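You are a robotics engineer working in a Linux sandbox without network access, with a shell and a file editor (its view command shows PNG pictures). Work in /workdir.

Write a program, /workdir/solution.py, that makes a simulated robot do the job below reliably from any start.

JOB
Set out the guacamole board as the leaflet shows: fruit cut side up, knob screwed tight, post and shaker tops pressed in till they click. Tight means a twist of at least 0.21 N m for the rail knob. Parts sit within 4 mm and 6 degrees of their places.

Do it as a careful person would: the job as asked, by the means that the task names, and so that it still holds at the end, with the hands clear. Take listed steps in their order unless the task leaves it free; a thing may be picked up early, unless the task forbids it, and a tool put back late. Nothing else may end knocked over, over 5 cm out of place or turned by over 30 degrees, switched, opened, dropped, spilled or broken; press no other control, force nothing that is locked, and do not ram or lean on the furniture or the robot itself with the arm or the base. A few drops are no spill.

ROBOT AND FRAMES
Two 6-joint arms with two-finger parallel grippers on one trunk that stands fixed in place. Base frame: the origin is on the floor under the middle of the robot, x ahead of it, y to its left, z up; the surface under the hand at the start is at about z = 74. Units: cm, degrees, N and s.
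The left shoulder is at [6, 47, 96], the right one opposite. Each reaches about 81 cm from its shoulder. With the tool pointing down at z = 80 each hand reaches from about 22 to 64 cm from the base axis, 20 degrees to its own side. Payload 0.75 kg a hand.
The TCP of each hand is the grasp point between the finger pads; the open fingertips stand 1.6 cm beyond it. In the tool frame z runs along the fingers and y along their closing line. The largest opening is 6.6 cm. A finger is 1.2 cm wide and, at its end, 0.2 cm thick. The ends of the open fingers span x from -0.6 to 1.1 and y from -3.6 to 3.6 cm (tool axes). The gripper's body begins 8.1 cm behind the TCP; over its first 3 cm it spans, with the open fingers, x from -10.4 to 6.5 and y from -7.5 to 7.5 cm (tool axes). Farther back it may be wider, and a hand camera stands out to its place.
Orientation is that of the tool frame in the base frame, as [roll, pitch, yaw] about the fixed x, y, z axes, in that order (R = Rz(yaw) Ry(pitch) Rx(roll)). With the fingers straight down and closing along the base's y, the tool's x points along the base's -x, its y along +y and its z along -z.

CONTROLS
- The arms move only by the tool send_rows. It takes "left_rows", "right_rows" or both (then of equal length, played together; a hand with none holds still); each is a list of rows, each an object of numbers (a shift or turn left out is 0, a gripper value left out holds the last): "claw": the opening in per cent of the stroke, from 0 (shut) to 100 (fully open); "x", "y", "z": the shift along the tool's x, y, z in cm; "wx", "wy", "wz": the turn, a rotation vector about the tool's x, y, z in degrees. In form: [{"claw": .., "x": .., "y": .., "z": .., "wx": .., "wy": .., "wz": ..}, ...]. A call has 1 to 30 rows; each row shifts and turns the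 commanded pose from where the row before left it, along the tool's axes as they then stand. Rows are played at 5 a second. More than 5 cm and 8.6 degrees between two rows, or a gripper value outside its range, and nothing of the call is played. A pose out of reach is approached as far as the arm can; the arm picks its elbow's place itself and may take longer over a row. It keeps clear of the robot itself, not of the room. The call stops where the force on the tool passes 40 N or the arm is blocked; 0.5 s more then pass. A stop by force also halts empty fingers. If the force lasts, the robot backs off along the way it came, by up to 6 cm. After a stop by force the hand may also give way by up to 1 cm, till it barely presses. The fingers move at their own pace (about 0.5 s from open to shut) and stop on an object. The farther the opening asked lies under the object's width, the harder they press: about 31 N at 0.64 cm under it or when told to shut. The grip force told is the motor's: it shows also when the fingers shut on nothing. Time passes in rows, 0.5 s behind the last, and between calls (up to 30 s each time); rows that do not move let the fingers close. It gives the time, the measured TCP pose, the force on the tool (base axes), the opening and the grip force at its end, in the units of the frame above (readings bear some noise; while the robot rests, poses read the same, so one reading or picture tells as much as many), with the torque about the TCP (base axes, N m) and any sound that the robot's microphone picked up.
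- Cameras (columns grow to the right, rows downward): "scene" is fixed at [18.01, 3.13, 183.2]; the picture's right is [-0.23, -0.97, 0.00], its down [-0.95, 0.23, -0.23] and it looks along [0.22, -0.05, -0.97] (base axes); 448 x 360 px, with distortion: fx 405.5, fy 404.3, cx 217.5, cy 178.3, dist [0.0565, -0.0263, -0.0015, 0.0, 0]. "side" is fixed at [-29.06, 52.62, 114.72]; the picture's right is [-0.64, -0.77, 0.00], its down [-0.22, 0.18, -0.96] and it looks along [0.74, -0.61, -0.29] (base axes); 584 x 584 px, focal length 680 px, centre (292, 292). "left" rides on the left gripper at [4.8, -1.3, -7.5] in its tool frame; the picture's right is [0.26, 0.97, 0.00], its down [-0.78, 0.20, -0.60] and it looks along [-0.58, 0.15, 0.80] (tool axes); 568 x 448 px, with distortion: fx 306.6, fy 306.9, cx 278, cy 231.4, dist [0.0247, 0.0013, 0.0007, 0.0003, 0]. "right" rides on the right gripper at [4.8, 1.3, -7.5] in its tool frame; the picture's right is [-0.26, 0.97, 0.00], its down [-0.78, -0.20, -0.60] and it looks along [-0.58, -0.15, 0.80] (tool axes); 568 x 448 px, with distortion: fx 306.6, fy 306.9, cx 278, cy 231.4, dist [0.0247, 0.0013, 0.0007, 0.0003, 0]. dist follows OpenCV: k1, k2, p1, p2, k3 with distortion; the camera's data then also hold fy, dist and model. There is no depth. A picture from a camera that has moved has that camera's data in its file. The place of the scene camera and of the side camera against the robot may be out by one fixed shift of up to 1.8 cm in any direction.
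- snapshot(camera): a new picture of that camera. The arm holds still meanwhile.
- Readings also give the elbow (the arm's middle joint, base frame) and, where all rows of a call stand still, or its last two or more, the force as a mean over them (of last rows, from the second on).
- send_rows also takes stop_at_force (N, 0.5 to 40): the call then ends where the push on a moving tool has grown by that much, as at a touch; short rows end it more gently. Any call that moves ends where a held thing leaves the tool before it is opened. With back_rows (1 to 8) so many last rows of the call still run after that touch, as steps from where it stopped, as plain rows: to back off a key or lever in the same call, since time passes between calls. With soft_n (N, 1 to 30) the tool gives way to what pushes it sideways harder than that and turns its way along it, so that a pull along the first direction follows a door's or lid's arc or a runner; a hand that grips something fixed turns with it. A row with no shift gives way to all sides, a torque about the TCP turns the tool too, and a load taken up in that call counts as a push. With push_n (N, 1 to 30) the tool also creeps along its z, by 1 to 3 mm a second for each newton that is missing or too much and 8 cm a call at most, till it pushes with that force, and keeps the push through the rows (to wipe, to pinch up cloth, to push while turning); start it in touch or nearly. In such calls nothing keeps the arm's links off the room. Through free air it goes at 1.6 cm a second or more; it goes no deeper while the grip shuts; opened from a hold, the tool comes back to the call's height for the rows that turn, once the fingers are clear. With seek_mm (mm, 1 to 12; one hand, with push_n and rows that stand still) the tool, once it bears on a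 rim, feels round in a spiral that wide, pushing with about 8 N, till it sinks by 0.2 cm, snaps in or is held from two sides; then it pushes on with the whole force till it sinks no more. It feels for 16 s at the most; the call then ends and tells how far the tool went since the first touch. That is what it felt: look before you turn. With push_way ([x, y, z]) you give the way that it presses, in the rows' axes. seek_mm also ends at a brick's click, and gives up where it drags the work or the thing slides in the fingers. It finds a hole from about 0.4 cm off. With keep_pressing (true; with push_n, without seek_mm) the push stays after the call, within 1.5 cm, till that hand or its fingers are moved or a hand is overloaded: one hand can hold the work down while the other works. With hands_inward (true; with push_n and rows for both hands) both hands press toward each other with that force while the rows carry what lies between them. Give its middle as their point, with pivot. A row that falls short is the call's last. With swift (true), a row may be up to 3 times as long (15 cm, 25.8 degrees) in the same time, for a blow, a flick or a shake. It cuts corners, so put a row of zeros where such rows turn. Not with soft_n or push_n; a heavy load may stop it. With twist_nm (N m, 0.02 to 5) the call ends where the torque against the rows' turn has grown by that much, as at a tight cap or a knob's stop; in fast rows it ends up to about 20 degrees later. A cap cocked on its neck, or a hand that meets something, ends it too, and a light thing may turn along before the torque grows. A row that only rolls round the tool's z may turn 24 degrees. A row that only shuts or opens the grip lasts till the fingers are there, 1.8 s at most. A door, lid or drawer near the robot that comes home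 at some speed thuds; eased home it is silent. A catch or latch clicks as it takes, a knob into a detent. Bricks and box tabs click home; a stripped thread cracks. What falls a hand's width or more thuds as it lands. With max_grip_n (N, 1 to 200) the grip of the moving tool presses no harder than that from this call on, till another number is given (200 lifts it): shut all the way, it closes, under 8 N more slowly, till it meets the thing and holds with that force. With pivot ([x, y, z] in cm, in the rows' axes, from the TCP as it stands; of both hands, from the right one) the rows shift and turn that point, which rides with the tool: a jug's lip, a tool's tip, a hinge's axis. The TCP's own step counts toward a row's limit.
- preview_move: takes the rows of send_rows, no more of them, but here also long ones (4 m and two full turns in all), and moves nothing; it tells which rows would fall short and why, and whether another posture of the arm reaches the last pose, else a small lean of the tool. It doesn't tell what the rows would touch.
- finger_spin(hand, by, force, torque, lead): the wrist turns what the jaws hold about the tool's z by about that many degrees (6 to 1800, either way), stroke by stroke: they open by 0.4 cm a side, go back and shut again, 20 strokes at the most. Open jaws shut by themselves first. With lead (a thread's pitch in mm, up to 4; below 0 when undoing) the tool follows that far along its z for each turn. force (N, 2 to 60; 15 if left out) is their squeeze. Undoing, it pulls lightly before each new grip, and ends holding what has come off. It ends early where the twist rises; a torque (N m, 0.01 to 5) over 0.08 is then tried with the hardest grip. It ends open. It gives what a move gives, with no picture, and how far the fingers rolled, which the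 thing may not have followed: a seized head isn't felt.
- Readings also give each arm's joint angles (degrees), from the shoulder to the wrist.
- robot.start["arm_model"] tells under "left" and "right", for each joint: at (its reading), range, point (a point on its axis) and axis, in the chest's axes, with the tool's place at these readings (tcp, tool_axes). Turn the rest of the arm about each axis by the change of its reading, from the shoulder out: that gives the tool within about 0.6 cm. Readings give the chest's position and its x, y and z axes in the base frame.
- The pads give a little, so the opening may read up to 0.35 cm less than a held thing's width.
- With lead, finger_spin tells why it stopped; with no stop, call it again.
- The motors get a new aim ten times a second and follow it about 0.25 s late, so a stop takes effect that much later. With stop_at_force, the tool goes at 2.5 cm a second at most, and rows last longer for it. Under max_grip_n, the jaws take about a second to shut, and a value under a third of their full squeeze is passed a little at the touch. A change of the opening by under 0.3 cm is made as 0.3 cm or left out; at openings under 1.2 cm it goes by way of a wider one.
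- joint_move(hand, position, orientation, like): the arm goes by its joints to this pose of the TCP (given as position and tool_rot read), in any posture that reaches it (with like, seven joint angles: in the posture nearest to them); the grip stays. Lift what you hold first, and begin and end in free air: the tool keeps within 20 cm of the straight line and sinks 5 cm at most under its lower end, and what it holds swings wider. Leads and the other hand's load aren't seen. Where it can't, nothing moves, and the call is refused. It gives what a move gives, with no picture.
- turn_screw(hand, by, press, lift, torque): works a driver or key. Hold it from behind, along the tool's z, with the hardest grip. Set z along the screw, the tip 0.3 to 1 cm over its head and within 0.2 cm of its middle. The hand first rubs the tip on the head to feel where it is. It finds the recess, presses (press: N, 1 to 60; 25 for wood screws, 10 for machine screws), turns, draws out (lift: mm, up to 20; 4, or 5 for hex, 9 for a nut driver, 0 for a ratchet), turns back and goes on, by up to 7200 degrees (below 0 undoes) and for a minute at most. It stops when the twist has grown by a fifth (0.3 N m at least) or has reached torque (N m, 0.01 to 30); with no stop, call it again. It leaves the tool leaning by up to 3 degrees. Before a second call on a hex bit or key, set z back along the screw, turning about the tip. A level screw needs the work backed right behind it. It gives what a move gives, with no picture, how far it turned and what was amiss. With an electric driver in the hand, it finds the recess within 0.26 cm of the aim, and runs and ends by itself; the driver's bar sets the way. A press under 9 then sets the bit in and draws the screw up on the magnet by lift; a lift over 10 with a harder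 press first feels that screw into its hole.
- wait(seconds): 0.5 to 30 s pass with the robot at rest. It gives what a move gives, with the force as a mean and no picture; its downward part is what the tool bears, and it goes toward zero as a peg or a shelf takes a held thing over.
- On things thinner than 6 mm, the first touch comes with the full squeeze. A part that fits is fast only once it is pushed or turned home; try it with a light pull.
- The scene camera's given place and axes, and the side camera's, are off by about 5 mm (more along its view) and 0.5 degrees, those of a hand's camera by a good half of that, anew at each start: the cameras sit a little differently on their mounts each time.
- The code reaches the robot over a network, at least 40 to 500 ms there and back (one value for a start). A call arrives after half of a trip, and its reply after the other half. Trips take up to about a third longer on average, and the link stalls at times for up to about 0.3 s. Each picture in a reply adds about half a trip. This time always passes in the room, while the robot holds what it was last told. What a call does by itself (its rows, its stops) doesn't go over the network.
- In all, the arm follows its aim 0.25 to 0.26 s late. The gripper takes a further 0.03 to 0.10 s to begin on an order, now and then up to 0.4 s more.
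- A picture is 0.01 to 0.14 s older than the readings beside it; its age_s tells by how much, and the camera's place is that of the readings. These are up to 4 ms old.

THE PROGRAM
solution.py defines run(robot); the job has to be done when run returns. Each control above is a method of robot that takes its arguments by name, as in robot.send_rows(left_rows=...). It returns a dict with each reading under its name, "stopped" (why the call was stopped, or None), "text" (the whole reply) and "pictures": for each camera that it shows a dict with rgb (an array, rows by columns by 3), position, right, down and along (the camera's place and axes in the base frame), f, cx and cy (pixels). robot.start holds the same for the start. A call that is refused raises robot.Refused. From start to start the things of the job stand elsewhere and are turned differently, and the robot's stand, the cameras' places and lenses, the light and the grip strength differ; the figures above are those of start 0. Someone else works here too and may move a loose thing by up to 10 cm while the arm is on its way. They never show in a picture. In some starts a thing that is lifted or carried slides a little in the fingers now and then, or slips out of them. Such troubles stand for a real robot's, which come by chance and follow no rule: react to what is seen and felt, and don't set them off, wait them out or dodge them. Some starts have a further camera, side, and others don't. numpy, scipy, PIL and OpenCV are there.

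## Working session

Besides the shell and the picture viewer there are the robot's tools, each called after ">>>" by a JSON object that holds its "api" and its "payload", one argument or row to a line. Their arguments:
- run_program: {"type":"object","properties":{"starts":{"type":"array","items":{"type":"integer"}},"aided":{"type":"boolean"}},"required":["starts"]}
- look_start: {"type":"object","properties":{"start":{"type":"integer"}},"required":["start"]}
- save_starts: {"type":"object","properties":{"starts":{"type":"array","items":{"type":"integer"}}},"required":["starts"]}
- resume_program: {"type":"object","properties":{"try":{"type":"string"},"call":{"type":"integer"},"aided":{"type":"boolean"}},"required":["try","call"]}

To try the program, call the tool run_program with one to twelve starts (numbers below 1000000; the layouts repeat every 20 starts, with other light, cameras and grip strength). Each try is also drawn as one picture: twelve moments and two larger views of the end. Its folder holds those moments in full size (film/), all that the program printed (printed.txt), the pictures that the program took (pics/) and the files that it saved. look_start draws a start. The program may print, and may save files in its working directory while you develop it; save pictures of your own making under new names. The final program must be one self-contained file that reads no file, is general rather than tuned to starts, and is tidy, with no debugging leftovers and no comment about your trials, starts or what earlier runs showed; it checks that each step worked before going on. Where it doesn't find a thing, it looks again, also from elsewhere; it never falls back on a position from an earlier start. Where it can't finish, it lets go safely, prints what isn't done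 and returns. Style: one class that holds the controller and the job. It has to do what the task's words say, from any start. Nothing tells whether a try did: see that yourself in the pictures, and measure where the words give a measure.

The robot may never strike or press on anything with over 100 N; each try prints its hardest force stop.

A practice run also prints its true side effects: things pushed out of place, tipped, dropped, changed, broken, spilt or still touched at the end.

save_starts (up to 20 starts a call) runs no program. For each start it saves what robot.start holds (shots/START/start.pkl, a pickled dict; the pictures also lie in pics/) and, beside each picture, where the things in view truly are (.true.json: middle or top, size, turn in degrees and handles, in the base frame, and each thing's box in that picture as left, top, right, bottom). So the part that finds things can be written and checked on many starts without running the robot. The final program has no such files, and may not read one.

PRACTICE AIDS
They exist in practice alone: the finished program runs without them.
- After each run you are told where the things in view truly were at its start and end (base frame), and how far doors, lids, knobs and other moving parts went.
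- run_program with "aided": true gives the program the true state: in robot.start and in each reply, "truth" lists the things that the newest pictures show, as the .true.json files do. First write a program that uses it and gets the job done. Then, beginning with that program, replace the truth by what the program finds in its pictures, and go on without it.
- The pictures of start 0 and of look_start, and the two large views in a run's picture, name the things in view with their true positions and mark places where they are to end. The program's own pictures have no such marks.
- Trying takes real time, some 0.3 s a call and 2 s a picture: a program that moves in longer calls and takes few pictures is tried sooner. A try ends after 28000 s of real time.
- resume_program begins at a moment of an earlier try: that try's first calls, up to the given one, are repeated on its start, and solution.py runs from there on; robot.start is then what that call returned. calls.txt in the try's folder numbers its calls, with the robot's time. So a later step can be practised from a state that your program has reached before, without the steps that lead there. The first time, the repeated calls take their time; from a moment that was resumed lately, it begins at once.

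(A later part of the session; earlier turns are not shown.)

```bash
cd /workdir && python kn.py '022*'; cat src/a_geo.py src/b_shape.py
```

```text
022_start141 right 120 lean 35.00: 120 120 121 120 120 120 120 119 119 120 119 119 119 118 118 118 117 118 <l!23 t0.03>22 <F!12 t-0.01>14 <F!6 t-0.01>0 True
022_start143 right 100 lean 40.00: 100 100 100 101 99 100 100 101 99 101 100 100 101 99 100 102 98 100 101 99 100 <l!95 t0.03>70 <F!10 t0.01>7 <F!11 t0.04>0 True
022_start144 right 110 lean 35.00: 107 110 109 109 110 109 111 110 109 111 110 108 111 111 107 112 111 108 111 <l!88 t0.04>89 <F!29 t-0.01>9 <F!1 t0.02>1 True
022_start145 right 100 lean 30.00: 102 99 101 100 100 100 101 99 101 100 99 101 100 99 100 101 99 100 99 99 100 <l!69 t0.06>70 <F!12 t0.06>6 <F!15 t0.0>2 True
022_start146 right 70 lean 50.00: 70 72 70 70 70 68 70 71 69 70 71 68 70 71 69 70 71 67 70 71 68 69 71 68 68 71 70 67 70 71 68 <l!34 t0.01>15 <F!9 t0.06>8 <F!9 t0.02>0 True
022_start150 right 120 lean 30.00: 120 121 121 121 122 121 120 120 121 120 120 120 120 120 120 120 120 <l!120 t0.23>120 <F!19 t0.07>16 <F!17 t0.05>0 True
022_start151 right 110 lean 35.00: 108 110 109 110 110 109 110 110 110 110 110 110 110 111 110 110 110 110 110 <l!87 t0.02>86 <F!9 t0.07>8 <F!1 t0.05>1 True
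022_start152 right 80 lean 40.00: 78 82 81 79 82 80 79 81 81 79 80 81 79 80 81 78 81 81 79 80 80 78 81 81 79 81 80 <l!17 t0.01>8 <F!13 t0.01>11 <F!10 t0.03>7 True
022_start154 right 90 lean 40.00: 90 89 89 89 88 90 88 88 89 90 90 89 90 90 90 90 90 90 90 90 89 90 90 91 <l!19 t0.0>19 <F!11 t0.04>12 <F!5 t0.06>5 True
022_start155 right 90 lean 35.00: 89 90 90 90 89 91 89 90 90 91 89 91 89 90 90 91 90 90 90 89 90 90 90 90 <l!14 t0.02>13 <F!7 t0.01>7 <F!1 t0.02>1 True
022_start157 right 120 lean 25.00: 120 120 120 120 120 120 120 120 121 120 119 120 121 120 120 120 121 119 <l!29 t0.01>11 <F!7 t0.0>8 <F!8 t-0.01>1 True
022_start158 right 110 lean 35.00: 111 109 111 111 110 111 111 110 109 112 110 110 111 110 109 112 110 109 111 <l!77 t0.0>70 <F!13 t0.03>14 <F!13 t-0.02>4 True
"""Sets out the guacamole board as its leaflet shows.

Every part has a small solid model whose outline is fitted to the pictures. The board's own
markings tell where the hands truly are, and the fingers' edges where their cameras sit.
Lengths are in cm, angles in degrees, poses are 4 x 4 matrices in the base frame.
"""
import re
from contextlib import suppress
from itertools import groupby, product
from types import SimpleNamespace

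import cv2
import numpy as np
from numpy.linalg import inv, norm
from scipy.spatial.transform import Rotation

Record = type('Record', (SimpleNamespace,), {'__eq__': object.__eq__, '__hash__': object.__hash__})

UP = np.array([0., 0., 1.])
SHOULDER = {'left': np.array([6., 47., 96.]), 'right': np.array([6., -47., 96.])}
UPPER_ARM, FOREARM, HAND = 30.594, 30., 20.
STROKE = 6.6


# ---------------------------------------------------------------- poses and arm kinematics

def rot(vector):
    return cv2.Rodrigues(np.radians(np.asarray(vector, float)))[0]


def rotvec(matrix):
    return Rotation.from_matrix(matrix[:3, :3]).as_rotvec(degrees=True)


def pose_of(position=(0, 0, 0), turn=(0, 0, 0)):
    """A pose from a position and a rotation (vector or matrix)."""
    pose = np.eye(4)
    pose[:3, :3] = turn[:3, :3] if np.ndim(turn) == 2 else rot(turn)
    pose[:3, 3] = position
    return pose


def level(position, yaw=0.):
    return pose_of(position, (0, 0, yaw))


def yaw_of(pose):
    return np.degrees(np.arctan2(pose[1, 0] - pose[0, 1], pose[0, 0] + pose[1, 1]))


def tilt_of(pose):
    return np.degrees(np.arccos(np.clip(pose[2, 2], -1, 1)))


def levelled(pose):
    """The pose set upright if it nearly is."""
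    return level(pose[:3, 3] + (pose[:3, 2] - UP) * 2, yaw_of(pose)) if tilt_of(pose) < 12 else pose


def wrap(angle, period=360.):
    return (angle + period / 2) % period - period / 2


def unit(vectors):
    return vectors / (norm(vectors, axis=-1, keepdims=True) + 1e-12)


def carry(pose, points):
    return np.asarray(points, float) @ pose[:3, :3].T + pose[:3, 3]


def shifted(pose, shift):
    return pose_of(pose[:3, 3] + shift, pose)


def twist(change, centre=np.zeros(3)):
    """The motion that turns by change[3:] about centre and shifts by change[:3]."""
    turn = rot(change[3:])
    return pose_of(centre - turn @ centre + change[:3], turn)


def difference(goal, pose):
    return np.r_[goal[:3, 3] - pose[:3, 3], rotvec(goal[:3, :3] @ pose[:3, :3].T)]


def tool_pose(position, yaw=0., lean=0., roll=0.):
    """The tool pointing down and leaning forward along yaw, then rolled about its own z."""
    return pose_of(position, rot((0, 0, yaw)) @ rot((0, 180 - lean, 0)) @ rot((0, 0, roll)))


def bearing(side, position):
    away = position[:2] - SHOULDER[side][:2]
    return np.degrees(np.arctan2(away[1], away[0]))


def joints_of(side, poses):
    """Waist, shoulder, elbow bend, forearm roll, wrist bend and hand roll for one or many tool poses."""
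    x, y, z = np.moveaxis(poses[..., :3, 3] - HAND * poses[..., :3, 2] - SHOULDER[side], -1, 0)
    waist = np.arctan2(y, x)
    bend = np.arccos(np.clip((x**2 + y**2 + z**2 - UPPER_ARM**2 - FOREARM**2) / (2 * UPPER_ARM * FOREARM), -1, 1))
    rise = np.arctan2(z, np.hypot(x, y)) + np.arctan2(FOREARM * np.sin(bend), UPPER_ARM + FOREARM * np.cos(bend))
    forearm = Rotation.from_euler('ZY', np.c_[waist.ravel(), (bend - rise + np.pi / 2).ravel()]).inv().as_matrix()
    hand = np.moveaxis(forearm.reshape(waist.shape + (3, 3)) @ poses[..., :3, :3], (-2, -1), (0, 1))
    return np.degrees(np.stack([waist, -rise, bend, np.arctan2(hand[1, 2], hand[0, 2]),
                                np.arccos(np.clip(hand[2, 2], -1, 1)), np.arctan2(hand[2, 1], -hand[2, 0])], -1))


def chain(side, joints):
    """The tool pose, and each joint's axis and place."""
    pose, axes, places = pose_of(SHOULDER[side]), [], []
    for angle, axis, length in zip(joints, (2, 1, 1, 0, 1, 0), (0, UPPER_ARM, FOREARM, 0, HAND, 0)):
        axes.append(pose[:3, axis])
        places.append(pose[:3, 3])
        turn = rot(np.eye(3)[axis] * angle)
        pose = pose @ pose_of(turn[:, 0] * length, turn)
    return pose @ pose_of(turn=(0, 90, 0)), np.array(axes), np.array(places)


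def joint_torques(side, joints, force):
    """What a force at the TCP asks of each joint (N m)."""
    pose, axes, places = chain(side, joints)
    return (np.cross(pose[:3, 3] - places, force) * axes).sum(1) / 100


def weight_torques(side, joints, load):
    """What the arm's weight and a load (kg) ask of each joint (N m)."""
    pose, axes, places = chain(side, joints)
    lumps = ((2, places[1:3].mean(0), .8), (3, places[2:4].mean(0), .75),
             (6, carry(pose, (-1, 0, -11)), .9), (6, pose[:3, 3], load))
    torques = np.zeros(6)
    for count, place, mass in lumps:
        lever = place - places[:count]
        torques[:count] += .098 * mass * (lever[:, 0] * axes[:count, 1] - lever[:, 1] * axes[:count, 0])
    return torques


# ---------------------------------------------------------------- shapes of the parts

def circle(radius=1., centre=(0, 0), count=36):
    angles = np.arange(count) * 2 * np.pi / count
    return centre + radius * np.c_[np.cos(angles), np.sin(angles)]


def oblong(half_x=1., half_y=1., centre=(0, 0), corner=0.):
    angles = np.radians(np.linspace(0, 90, 7) if corner else [45])
    return centre + np.vstack([
        np.multiply(signs, (half_x - corner, half_y - corner))
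        + corner * np.c_[np.cos(angles + k * np.pi / 2), np.sin(angles + k * np.pi / 2)]
        for k, signs in enumerate(((1, 1), (-1, 1), (-1, -1), (1, -1)))])


def egg(half_x, half_y, centre=(0, 0), taper=.23, fullness=.1):
    """An avocado's outline, with the pointed end toward +y."""
    x, y = circle(count=48).T
    return centre + np.c_[half_x * x * (1 - taper * y + fullness * y * y), half_y * y]


def spread(starts, ends, spacing):
    """Points spread evenly along segments, with each one's direction and segment number."""
    counts = np.maximum(1, np.round(norm(ends - starts, axis=1) / spacing)).astype(int)
    which = np.repeat(np.arange(len(starts)), counts)
    share = np.concatenate([(np.arange(n) + .5) / n for n in counts])[:, None]
    return starts[which] + share * (ends - starts)[which], unit(ends - starts)[which], which


def piece(section, *profile, at=(0, 0)):
    """A convex section that is scaled by a profile of (scale, height) pairs."""
    scales, heights = np.array(profile, float).T
    sides = unit(np.roll(section, -1, 0) - section) @ np.array([[0, -1], [1, 0]])
    rings = np.array([np.c_[at + s * section, np.full(len(section), z)] for s, z in profile])
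    return Record(at=np.array(at), scales=scales, heights=heights, rings=rings, sides=sides,
                  extents=(sides * section).sum(1), round=np.ptp(norm(section, axis=1)) < 1e-6 and len(section) > 8)


def lip(radius, height, rounding=.14):
    """The end of a profile with a rounded upper edge."""
    return (radius - rounding, height - rounding) + circle(rounding, count=12)[:4]


def solid(*pieces, hollows=(), marks=(), spacing=.35, core=None, **facts):
    """A part's model: its pieces and hollows, the lines marked on its top, and all edges that may show.

    Its core is some points inside it, at which a picture shows the part's colour from any side.
    """
    edges = []
    for p in pieces:
        onward = np.roll(p.rings, -1, 1)
        faces = unit(np.cross(onward[:-1] - p.rings[:-1], p.rings[1:] - p.rings[:-1]))
        lid = np.broadcast_to(UP, faces[:1].shape)
        stack = np.concatenate([-lid, faces, lid])
        for group in ((p.rings, onward, stack[:-1], stack[1:]),
                      (p.rings[:-1], p.rings[1:], faces, np.roll(faces, 1, 1))):
            starts, ends, one, other = (g.reshape(-1, 3) for g in group)
            points, ways, which = spread(starts, ends, spacing)
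            edges.append(np.stack([points, ways, one[which], other[which]]))
    height = max(p.heights[-1] for p in pieces)
    for mark in marks:
        ring = np.c_[mark, np.full(len(mark), height)]
        points, ways, _ = spread(ring, np.roll(ring, -1, 0), min(spacing, .45))
        edges.append(np.stack([points, ways, UP + 0 * ways, UP + 0 * ways]))
    points, ways, one, other = np.concatenate(edges, 1)
    corners = np.vstack([p.rings[:, ::1 + len(p.sides) // 18].reshape(-1, 3) for p in pieces])
    if core is None:
        core = .6 * corners[::1 + len(corners) // 17] + .24 * height * UP
    return Record(pieces=pieces, hollows=hollows, points=points, ways=ways, one=one, other=other,
                  height=height, corners=corners, core=core,
                  sharp=((one * other).sum(1) < .8) | (one[:, 2] * other[:, 2] == 1),
                  radius=norm(corners[:, :2], axis=1).max(), **facts)


def piece_distance(p, points):
    flat, z = points[..., :2] - p.at, points[..., 2]
    scale = np.interp(z, p.heights, p.scales)
    if p.round:
        aside = np.hypot(flat[..., 0], flat[..., 1]) - scale
    else:
        aside = (flat @ p.sides.T - scale[..., None] * p.extents).max(-1)
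    above = np.maximum(z - p.heights[-1], p.heights[0] - z)
    return np.hypot(np.maximum(aside, 0), np.maximum(above, 0)) + np.minimum(np.maximum(aside, above), 0)


def distance(shape, points):
    """How far points (in the part's frame) lie outside the part; below zero inside."""
    outside = np.min([piece_distance(p, points) for p in shape.pieces], 0)
    return np.max([outside] + [-piece_distance(p, points) for p in shape.hollows], 0)


def outline(shape, pose, eye):
    """Points and directions of the edges that show from the eye."""
    sight = unit(carry(inv(pose), eye) - shape.points)
    one, other = (sight * shape.one).sum(1) > 0, (sight * shape.other).sum(1) > 0
    shown = np.flatnonzero((one != other) | (shape.sharp & one))
    if len(shape.pieces) > 1:
        rays = shape.points[shown, None] + sight[shown, None] * np.geomspace(.08, 5, 14)[:, None]
        shown = shown[distance(shape, rays).min(1) > -.02]
    ways = np.where(shape.sharp[shown, None], shape.ways[shown],
                    unit(np.cross(shape.one[shown] + shape.other[shown], sight[shown])))
    return carry(pose, shape.points[shown]), ways @ pose[:3, :3].T


def holds(width, point, leans=range(-150, 151, 5), yaws=(0,), depth=.7, cant=0., cost=0.):
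    """Ways to pinch a part at a point that lies some depth behind the fingertips, as tool poses in its frame."""
    return [Record(width=width, cost=cost,
                   pose=level(point, yaw) @ pose_of(turn=(cant, 0, 0)) @ tool_pose((0, 0, 0), 0, lean)
                   @ pose_of(depth * UP - FINGERTIP)) for lean in leans for yaw in yaws]


def spare_holds(width, *heights):
    """Holds from all sides at some heights of a part, for when it has fallen over."""
    return [hold for z in heights for hold in holds(width, (0, 0, z), range(-180, 180, 10), depth=.5, cost=10)]


FINGERTIP = np.array([.3, 0., 1.55])
TABLE, TRAY_FLOOR, THICKNESS = 74., .5, 2.35
TABLE_FRONT, TABLE_SIDE = 25., 59.                      # from the board's middle; walls and furniture lie beyond
RAIL_X, RAIL_Z = 7.8, 2.2
CUP_Y = {'onion cup': 10.9, 'tomato cup': 4.7, 'cilantro cup': -4.7, 'chili cup': -10.9}
POT_AT = {'salt pot': (-2.2, -10.), 'pepper pot': (-2.2, -15.)}
LIME_AT = ((-8.2, -8.8), (-8.2, -14.8))
AVOCADO_AT = ((-.8, 11.25), (-8., 11.25))
PESTLE_AT, MORTAR_AT = (1.6, -6.4), (-4.2, 0.)
FLAT_SPOTS = ((1.5, -1.5), (1.5, 1.5), (1.5, 4.8), (-8.8, 4.3), (-8.6, -3.8), (-4.8, 6.3))
FEET = -circle(3., count=3)
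ROUND, SQUARE = circle(), oblong()

BOARD = solid(
    piece(oblong(11.48, 18, corner=1.6), (1, -2.2), (1, 0)), spacing=1.,
    marks=[circle(2.3, (RAIL_X, y)) for y in CUP_Y.values()] + [oblong(.55, 2.6, (4.1, y)) for y in CUP_Y.values()]
    + [oblong(.83, .83, (RAIL_X, 0)), circle(1.47, PESTLE_AT, 28)]
    + [circle(1.77, at) for at in POT_AT.values()] + [circle(2.16, at) for at in LIME_AT]
    + [circle(1, MORTAR_AT + foot, 24) for foot in FEET] + [egg(2.2, 3.3, at) for at in AVOCADO_AT])
RAIL = solid(piece(oblong(2.9, 14, corner=1.2), (1, 0), (1, 1.2)), spacing=.5, period=180, mass=.08,
             marks=[circle(2.27, (0, y)) for y in CUP_Y.values()] + [oblong(.85, .85)],
             hollows=[piece(ROUND, (2.27, -9), (2.27, 9), at=(0, y)) for y in CUP_Y.values()])
POST = solid(piece(SQUARE, (.7, 0), (.8, .1), (.8, 1)), piece(SQUARE, (1.21, 1), (1.21, 3.2)),
             piece(SQUARE, (.8, 3.2), (.8, 4.2), (.65, 4.37)),
             piece(circle(count=16), (.39, 4.37), (.39, 5.62), (.3, 5.72)),
             core=np.c_[circle(.12, count=8), (5.1, 5.45) * 4], spacing=.25, period=90, mass=.02)
KNOB = solid(piece(ROUND, (1.26, 0), (1.26, .3), (.7, .6)), piece(ROUND, (.7, .6), (.7, 2.05)),
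             piece(ROUND, (1.5, 2.05), (1.5, 3.4), (1.23, 3.7)),
             core=np.c_[circle(.7, count=12), (2.2, 3.) * 6], spacing=.25, period=0, mass=.05)
CUP = solid(piece(ROUND, (2., 0), (2.17, .17), *lip(2.17, 5.2)), marks=[circle(1.95)],
            core=np.c_[circle(1.1, count=12), (1, 2) * 6], period=0, mass=.06)
MORTAR = solid(piece(circle(count=60), (2.38, 1.26), (4.26, 2.33), (5.02, 3.91), (5.35, 5.66), (5.21, 5.88)),
               *[piece(circle(count=16), (.63, 0), (.8, .25), (.8, 1.1), (.8, 2.1), at=foot) for foot in FEET],
               marks=[circle(4.42, count=60)], spacing=.45, period=120, mass=.4)
PESTLE = solid(piece(ROUND, (.8, 0), (1.25, .3), (1.42, .7), (.92, 6.5), (.8, 6.8), (.4, 7)),
               core=np.c_[circle(.5, count=8), (2.5, 3.5) * 4], period=0, mass=.07)
POT = solid(piece(ROUND, (1.58, 0), (1.68, .1), (1.71, 4.2)), marks=[circle(1.42)], period=0, mass=.04)
TOP = solid(piece(ROUND, (1.35, 0), (1.35, .7)), piece(ROUND, (1.73, .7), (1.75, 1.6), (1.52, 2)), period=0, mass=.02)
LIME = solid(piece(ROUND, (1.1, 0), (1.8, .65), (2.23, 1.45), *lip(2.47, 2.78)), marks=[circle(2.08)],
             period=0, mass=.04)
AVOCADO = solid(piece(egg(2.52, 3.88, taper=.27, fullness=.12), (.42, 0), (.72, .65), (.9, 1.45), (1, 2.7)),
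                marks=[circle(1.58, (0, -1), 28)], spacing=.45, period=360, mass=.07)
TRAY = solid(piece(oblong(15.5, 11.5, corner=1.5), (1, 0), (1, 1.1)), marks=[oblong(15, 11, corner=1)],
             hollows=[piece(oblong(14.9, 10.9), (1, TRAY_FLOOR), (1, 30))], spacing=1.2, period=180)
LEAFLET = solid(piece(oblong(.15, 21.1), (1, 0), (1, 29.8)), spacing=1.5, period=360)

# How each part may be held, and with how many newtons.
HOLDS = {
    RAIL: (31, holds(5.1, (0, 0, .95), range(0, 41, 5), depth=.4) + holds(5.8, (0, 0, .95), range(0, 46, 5), (90,), .4)
           + [hold for y in (7.84, -7.84) for hold in holds(1.9, (0, y, .95), range(0, 61, 5), depth=.4, cost=2)]),
    POST: (31, holds(2.4, (0, 0, 2.5)) + holds(.75, (0, 0, 5.3), range(-120, 121, 10), range(0, 90, 15), .5, cost=4)
           + holds(3., (0, 0, 2.), range(-150, 151, 10), (45,), cost=8)),
    KNOB: (31, holds(2.9, (0, 0, 3.)) + spare_holds(2.9, 2.6)),
    CUP: (31, holds(4.3, (0, 0, 4.65), range(-40, 41, 5)) + holds(4.3, (0, 0, 4.65), range(-70, 71, 5), cost=1)
          + spare_holds(4.3, .8, 2.6, 4.4)),
    MORTAR: (31, [hold for turn in range(10, 61, 10) for side in (1, -1)      # with one foot in the camera's view
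                  for hold in holds(1.1, rot((0, 0, turn * side)) @ (0, 4.65 * side, 5), range(25, 46, 5),
                                    (turn * side,), 1.4, -14 * side)]),
    PESTLE: (31, holds(2., (0, 0, 5.6), depth=1.) + spare_holds(2.3, 3.5)),
    POT: (31, holds(3.3, (0, 0, 3.4), depth=1.) + spare_holds(3.3, .7, 2.)),
    TOP: (31, holds(3.45, (0, 0, 1.6), depth=.6) + spare_holds(3.45, 1.15)),
    LIME: (4, holds(5., (0, 0, 2.6), depth=1.2)),
    AVOCADO: (4, holds(5.2, (0, -.8, 2.6), yaws=(90, -90), depth=1.3)
              + [hold for cant in (16, -16)
                 for hold in holds(5., (0, -.8, 2.6), range(-60, 61, 10), (90, -90), 1.7, cant, 6)])}

# Cuts through a finger: z, least and most x, and its inner and outer y from the fingertip's face.
FINGER = np.array([[1.55, -.16, .82, 0, .26], [-2, -1.43, 1.54, .36, 1.78], [-3, -1.8, 1.75, .46, 2.25],
                   [-4.4, -2.3, 2., .6, 3.5], [-6, -2.8, 2.3, .75, 3.6]])
CAMERA_MOUNT = {'left': pose_of((4.82, -1.27, -7.5), (-31.13, -24., 72.4)),
                'right': pose_of((4.82, 1.27, -7.5), (-25.66, -33.4, 100.78))}


def grasps_of(shape):
    """A part's holds from all sides that look alike: tables of tool poses in its frame, of widths and of costs."""
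    sides = [level((0, 0, 0), yaw) for yaw in range(0, 360, shape.period or 10)]
    return [np.array([[value(hold, side) for side in sides] for hold in HOLDS[shape][1]])
            for value in (lambda hold, side: side @ hold.pose, lambda hold, _: hold.width, lambda hold, _: hold.cost)]


def finger_cuts(width):
    """The corners of both fingers' cuts in the tool frame: finger, cut, corner, xyz."""
    return np.array([[[(x, sign * (width / 2 + y), z) for x in xs for y in ys]
                      for z, xs, ys in ((c[0], c[1:3], c[3:]) for c in FINGER)] for sign in (1, -1)])


def hand_points(width):
    """Points all over the hand in the tool frame, fingers first."""
    cuts = finger_cuts(width)
    fingers = spread(cuts[:, :-1].reshape(-1, 3), cuts[:, 1:].reshape(-1, 3), .8)[0]
    return np.vstack([cuts[:, 0].reshape(-1, 3), fingers, grid((-3.2, 3.2), span(7.6, 1.9), (-7.7, -11)),
                      grid((-10.8, -7, 6.9), span(3.2, 1.6), (-7.7, -11)), grid((5.2,), span(2.6, 1.3), (-6.3,)),
                      grid((-4, 4), (-4, 0, 4), (-15, -19, -23))])


def finger_edges(width):
    lines = np.array([[(.811, .014, 1.54), (-.153, .014, 1.54)], [(-.153, .014, 1.54), (-2.136, .561, -4)],
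                      [(.811, .252, 1.54), (1.538, 1.773, -2)]]) + (0, width / 2, 0)
    lines = np.vstack([lines, lines * (1, -1, 1)])
    return spread(lines[:, 0], lines[:, 1], .15)[:2]


# The things on the table, each with its lightness and two hues.
THINGS = (('leaflet', LEAFLET, None), ('tray', TRAY, None), ('tray', TRAY, None), ('rail', RAIL, None),
          ('mortar', MORTAR, (-.42, .04, .04)), ('onion cup', CUP, (-.25, .45, -.06)),
          ('tomato cup', CUP, (-.36, .85, .53)), ('cilantro cup', CUP, (-.42, -.3, .35)),
          ('lime', LIME, (.39, -.06, .42)), ('lime', LIME, (.39, -.06, .42)),
          ('avocado', AVOCADO, (.16, .04, .5)), ('avocado', AVOCADO, (.16, .04, .5)),
          ('chili cup', CUP, (-.28, .36, .95)), ('knob', KNOB, (.15, .25, .72)),
          ('pestle', PESTLE, (-.54, .06, .08)), ('pepper pot', POT, (-.6, .1, .13)),
          ('salt pot', POT, (.47, .05, .06)), ('shaker top', TOP, (.3, .04, .05)),
          ('shaker top', TOP, (.3, .04, .05)), ('post', POST, (-.25, .32, .75)))

# The leaflet's steps: the part, what it builds on, its place on the board, and how far above that it meets a rim.
STEPS = (('post', None, (RAIL_X, 0, -1), [1]),
         ('rail', 'post', (RAIL_X, 0, RAIL_Z), [2.5, 1.15]),
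         ('knob', 'rail', (RAIL_X, 0, 4.15), [.4]),
         *[(name, 'knob', (RAIL_X, y, 0), [RAIL_Z + RAIL.height]) for name, y in CUP_Y.items()],
         ('mortar', None, (*MORTAR_AT, -1), [.9]),
         ('pestle', None, (*PESTLE_AT, -1), [.9]),
         *[(name, None, (*at, -1), [1]) for name, at in POT_AT.items()],
         *[('shaker top', name, (*at, 2.5), [.7]) for name, at in POT_AT.items()],
         *[('lime', None, (*at, -1), [.1]) for at in LIME_AT],
         *[('avocado', None, (*at, -1), [.1]) for at in AVOCADO_AT])


def stances(shape, fallen=False):
    """The ways a thing may stand, or lie, on a surface at the origin."""
    if shape in (LEAFLET, TRAY):
        return [level((0, 0, 0), yaw) @ pose_of(turn=(0, 30 * (shape is LEAFLET), 0)) for yaw in span(15, 2.5)]
    if shape is RAIL:
        return [level((0, 0, 0), yaw) for yaw in span(90, 3) if (abs(yaw) > 15) == fallen]
    if not fallen:
        return [level((0, 0, 0), yaw) for yaw in np.arange(0, shape.period or 1, 15)]
    overturned = [pose_of(shape.height * UP, (0, 180, 0))] * (shape in (KNOB, TOP, MORTAR))
    return overturned + tipped(shape, 90, 12) + tipped(shape, 72 if shape.height > 1.5 * shape.radius else 35, 12)


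def tipped(shape, tilt, step):
    """A thing's poses on a surface at the origin when it is tipped by an angle, to sides that lie a step apart."""
    poses = [pose_of(turn=(0, tilt, 0)) @ level(-shape.core.mean(0) * UP, roll) for roll in {0, shape.period / 2}]
    return [level((0, 0, -lowest(shape, pose)), yaw) @ pose for pose in poses for yaw in range(0, 360, step)]


def lowest(shape, pose):
    return carry(pose, shape.corners)[:, 2].min()


def middle_of(shape, pose):
    return carry(pose, (0, 0, shape.height / 2))
```

```bash
cd /workdir && cat src/c_vis.py src/dev.py
```

```text
# ---------------------------------------------------------------- pictures

COLOUR_MIX = np.float32([[1 / 3, 1 / 3, 1 / 3], [1.2, -1.2, 0], [.4, .4, -.8]]).T


def make_view(picture, camera):
    """A picture without distortion, as lightness and two hues, with its field of edge directions."""
    lens = np.array([[picture['f'], 0, picture['cx']], [0, picture.get('fy', picture['f']), picture['cy']], [0, 0, 1.]])
    rows, columns = picture['rgb'].shape[:2]
    maps = cv2.initUndistortRectifyMap(lens, np.array(picture.get('dist', np.zeros(5)), float), None, lens,
                                       (columns, rows), cv2.CV_32FC1)
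    rgb = cv2.remap(cv2.GaussianBlur(np.float32(picture['rgb']), (0, 0), .8), *maps, cv2.INTER_CUBIC,
                    borderMode=cv2.BORDER_REPLICATE)
    rgb = np.maximum(rgb, 0) + 12
    colour = np.log(rgb) @ COLOUR_MIX
    colour[..., 0] -= np.percentile(colour[::8, ::8, 0], 65 if camera in SHOULDER else 50)
    across, down = cv2.Sobel(colour, -1, 1, 0, scale=1 / 8), cv2.Sobel(colour, -1, 0, 1, scale=1 / 8)
    xx, yy, xy = (across**2).sum(2), (down**2).sum(2), (across * down).sum(2)
    left, _, right = np.linalg.svd(np.array([picture['right'], picture['down'], picture['along']]).T)
    pose = pose_of(picture['position'], left @ right)
    free = (np.minimum(*maps) > 3) & (maps[0] < columns - 4) & (maps[1] < rows - 4)
    return Record(lens=lens, pose=pose, told=pose, rgb=rgb, colour=colour, free=np.uint8(free), near=camera in SHOULDER,
                  field=np.dstack([xx - yy, 2 * xy]) / (xx + yy + .035**2)[..., None])


def likeness(colours, paint):
    """How well colours agree with a paint (0 to 1); hues that are stronger than a strong one count less."""
    if paint is None:
        return np.ones(colours.shape[:-1], np.float32)
    off = (colours - np.float32(paint)) / np.float32((.45, .16, .16))
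    stronger = (off * paint > 0) & (np.abs(paint) > (9, .28, .28))
    return np.exp(-.5 * (np.where(stronger, .3 * off, off)**2).sum(-1))


def rays(view, points):
    return (points - view.pose[:3, 3]) @ view.pose[:3, :3] @ view.lens.T


def pixels(view, points):
    ray = rays(view, points)
    return ray[..., :2] / np.maximum(ray[..., 2:], .05)


def sample(image, at, method=cv2.INTER_LINEAR):
    """An image's values at a list or a table of pixels; zero outside the image."""
    if not at.size:
        return np.zeros(at.shape[:-1] + image.shape[2:], image.dtype)
    table = np.float32(np.clip(at, -9, 9999)).reshape(len(at), -1, 2)
    return cv2.remap(image, table, None, method).reshape(at.shape[:-1] + image.shape[2:])


def trace(view, points, ways):
    """Pixels of edge points, and the edges' normals in the picture."""
    at = pixels(view, points)
    return at, unit(pixels(view, points + .01 * ways) - at) @ np.array([[0, 1], [-1, 0]])


def doubled(normals):
    return np.float32(np.c_[normals[:, 0]**2 - normals[:, 1]**2, 2 * normals.prod(1)])


def blot(mask, view, points, margin=3):
    """Takes the convex hull of points out of a mask."""
    if rays(view, points)[:, 2].max() > 1:
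        hull = cv2.convexHull(np.int32(np.round(np.clip(pixels(view, points), -20000, 20000))))
        cv2.fillConvexPoly(mask, hull, 0)
        cv2.polylines(mask, [hull], True, 0, 2 * margin)


def swept(view, image, points, shifts):
    """An image's values at points for each of many shifts: shift, point, channel."""
    ray = np.float32(rays(view, points)).T
    step = np.float32(shifts @ view.pose[:3, :3] @ view.lens.T).T[..., None]
    depth = np.maximum(ray[2] + step[2], 1)
    return cv2.remap(image, (ray[0] + step[0]) / depth, (ray[1] + step[1]) / depth, cv2.INTER_NEAREST)


def sweep(view, field, points, ways, shifts):
    """How well edges match the picture's, on average over their points, for each of many shifts."""
    if not len(points):
        return np.zeros(len(shifts))
    wanted = doubled(trace(view, points, ways)[1]).ravel() / len(points)
    return swept(view, field, points, shifts).reshape(len(shifts), -1) @ wanted


def grid(*axes):
    return np.stack(np.meshgrid(*axes, indexing='ij'), -1).reshape(-1, len(axes))


def span(half, step):
    count = int(round(half / step))
    return np.arange(-count, count + 1) * step


def nearest_edges(view, at, normals, window):
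    """The offset of the likeliest edge along each normal, and how distinct that edge is (0 to 1)."""
    steps = np.arange(-window - 1, window + 1.01, .5)
    across = at[:, None] + steps[:, None] * normals[:, None]
    colours = sample(view.rgb, across, cv2.INTER_CUBIC)
    colours = colours / (colours.mean(1, keepdims=True) + 1) @ COLOUR_MIX
    slope = norm(colours[:, 2:] - colours[:, :-2], axis=2)
    aligned = (unit(sample(view.field, across[:, 2:-2])) * doubled(normals)[:, None]).sum(2)
    aligned = np.clip((aligned - .35) / .4, 0, 1)
    steps, before, here, after = steps[2:-2], slope[:, :-2], slope[:, 1:-1], slope[:, 2:]
    merit = (here >= before) * (here > after) * aligned * here / (here + .08) * np.exp(-.8 * (steps / window)**2)
    best = np.arange(len(at)), merit.argmax(1)
    before, here, after, found = before[best], here[best], after[best], merit[best] > 0
    offsets = steps[best[1]] + .25 * (before - after) / np.minimum(before - 2 * here + after, -1e-9)
    return np.where(found, offsets, 0), found * aligned[best] * here**2 / (here**2 + .03**2)


def fit(edges_of, pose, sights, slack, centre, windows=(6, 4, 3, 2, 2)):
    """Moves a pose till its edges lie on those in the pictures.

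    sights are (view, mask) pairs, and slack is the expected error of the pose as a twist about centre.
    """
    change, prior = np.zeros(6), np.diag(1 / np.square(slack))
    for window in windows:
        now, parts, total = twist(change, centre) @ pose, [], 0
        for view, mask in sights:
            points, ways = edges_of(now, view.pose[:3, 3])
            at, normals = trace(view, points, ways)
            seen = sample(mask, at, cv2.INTER_NEAREST) > 0
            total += len(seen)
            points, at, normals = points[seen], at[seen], normals[seen]
            pull = np.c_[normals, -(normals * at).sum(1)] @ view.lens @ view.pose[:3, :3].T / rays(view, points)[:, 2:]
            parts.append(np.c_[pull, np.radians(np.cross(points - centre - change[:3], pull)),
                               np.transpose(nearest_edges(view, at, normals, window))])
        table = np.vstack(parts)
        slopes, offsets, distinct, step = table[:, :6], table[:, 6], table[:, 7], np.zeros(6)
        for scale in (.8, .6, .45, .45, .45):
            weighted = slopes.T * distinct / (1 + ((offsets - slopes @ step) / (scale * window + .4))**2)**2
            step = np.linalg.solve(weighted @ slopes + prior, weighted @ offsets - prior @ change)
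        change += step
    support = (distinct * np.exp(-((offsets - slopes @ step) / 1.6)**4)).sum()
    return Record(pose=twist(change, centre) @ pose, change=change, firmness=weighted @ slopes, support=support,
                  quality=support / (len(table) + 2), seen=len(table) * len(sights) / (total + 1))




# ======== development only
import pickle as _pk, time as _tm, traceback as _tb, os as _os
_LOG = Record(out=None, calls=0, time=0., moves=[], views=[], t0=_tm.time(), truth=None, cap=3300, most=900)
np.set_printoptions(suppress=True, precision=2, linewidth=220)


def note(*a):
    s = ' '.join(f'{x:.2f}' if isinstance(x, (float, np.floating)) else str(x) for x in a)
    print(f'[{_LOG.calls} {_LOG.time:.0f}s]', s, file=_LOG.out, flush=True)


def trace_move(arm, aim, run, err, weight, miss, last):
    _LOG.moves.append(dict(call=_LOG.calls, side=arm.side, aim=aim, run=run, err=err, weight=weight, miss=miss, last=last, heading=arm.heading.copy(), held=arm.held.name if arm.held else None))


def _things(job):
    return [{k: (v.copy() if isinstance(v, np.ndarray) else v) for k, v in vars(t).items() if not isinstance(v, Record)} for t in job.things]


def trace_view(job, view, picture, arm):
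    if _LOG.out is None: return
    p = {k: v for k, v in picture.items() if k != 'rgb'}
    p['png'] = cv2.imencode('.jpg', picture['rgb'], [cv2.IMWRITE_JPEG_QUALITY, 97, cv2.IMWRITE_JPEG_SAMPLING_FACTOR, cv2.IMWRITE_JPEG_SAMPLING_FACTOR_444])[1]
    view.entry = dict(call=_LOG.calls, side=arm.side if arm else 'scene', picture=p, pose=view.pose, board=job.board(), errors=job.errors.copy(),
                      width=job.width(arm) if arm else None, mount=arm.mount if arm else None, read=arm.read if arm else None, anchored=getattr(view, 'anchored', None),
                      things=_things(job), truth=_LOG.truth, held=arm.held.name if arm and arm.held else None)
    _LOG.views.append(view.entry)


def trace_things(job, view):
    if hasattr(view, 'entry'): view.entry['things'] = _things(job)


class _Proxy:
    def __init__(s, robot):
        s.r, s.start, s.Refused = robot, robot.start, robot.Refused

    def __getattr__(s, name):
        def f(**kw):
            r = getattr(s.r, name)(**kw)
            _LOG.calls += 1
            if _tm.time() - _LOG.t0 > _LOG.cap or _LOG.calls > _LOG.most: raise TimeoutError('dev cap')
            _LOG.time = r.get('time', _LOG.time)
            _LOG.truth = r.get('truth', _LOG.truth)
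            extra = {k: v for k, v in r.items() if not k.startswith(('left_', 'right_', 'chest', 'left joints', 'right joints')) and k not in ('text', 'truth', 'pictures', 'time', 'taken', 'stopped', 'stops so far')}
            if extra: note('   EXTRA', name, extra, *[(r[s + '_torque'], r[s + '_contact_force']) for s in ('left', 'right') if s + '_rows' in kw])
            return r
        return f


def run(robot):
    _LOG.out = open('out.txt', 'w')
    _LOG.truth = robot.start.get('truth')
    try:
        _main(_Proxy(robot))
    except Exception:
        note(_tb.format_exc()); print('CRASH', _tb.format_exc()[-300:])
    finally:
        note('real', _tm.time() - _LOG.t0, 'cpu', _tm.process_time(), 'MB', __import__('resource').getrusage(0).ru_maxrss // 1024)
        _pk.dump(dict(moves=_LOG.moves, views=_LOG.views), open('log.pkl', 'wb'))


def checkpoint(job, label):
    r = job.call('wait', seconds=.5)
    plain = lambda o: {k: v for k, v in vars(o).items() if isinstance(v, (np.ndarray, float, int, str, bool, type(None)))}
    _pk.dump(dict(job=plain(job), things=[plain(t) for t in job.things], arms=[plain(a) for a in job.arms], calls=_LOG.calls,
                  held=[a.held and job.things.index(a.held) for a in job.arms]), open(_key(r), 'wb'))
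    note('CHECKPOINT', label)


def _key(r):
    return '/workdir/states/%.1f_%.0f_%.0f.pkl' % (r['time'], r['left_position'][0], r['right_position'][0])


def restore(robot):
    job = Job.__new__(Job)
    if robot.start['time'] < 1:
        job.__init__(robot); return job
    now = robot.start; robot.start = _pk.load(open('/workdir/shots/0/start.pkl', 'rb')); job.__init__(robot); job.reading = now
    d = _pk.load(open(_key(now), 'rb')); _LOG.calls = d['calls']
    for o, v in zip([job] + job.things + job.arms, [d['job']] + d['things'] + d['arms']): vars(o).update(v)
    for a, h in zip(job.arms, d['held']): a.held = h and job.things[h]
    return job


def _main(robot):
    restore(robot).run()


def note_truth(job, thing):
    T = _LOG.truth or []
    b = [t for t in T if t['name'] == 'guacamole board']
    C = [t for t in T if thing.name in t['name'] and (thing.name != 'rail' or t['name'] == 'cup rail')]
    if b and C:
        B = level((*b[0]['centre'][:2], 76.35), np.clip(yaw_of(job.board()), b[0]['yaw'] + 89.5, b[0]['yaw'] + 90.5))
        t = min(C, key=lambda t: norm(np.array(t['centre']) - thing.pose[:3, 3]))
        note('  TRUTH', t['name'], carry(inv(B), t['centre']), 'foot', t['foot_top_z'][0] - 76.35, 'yaw', t['yaw'] - b[0]['yaw'], 'tilt', t['tilt'], 'board', b[0]['centre'], b[0]['yaw'])
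```

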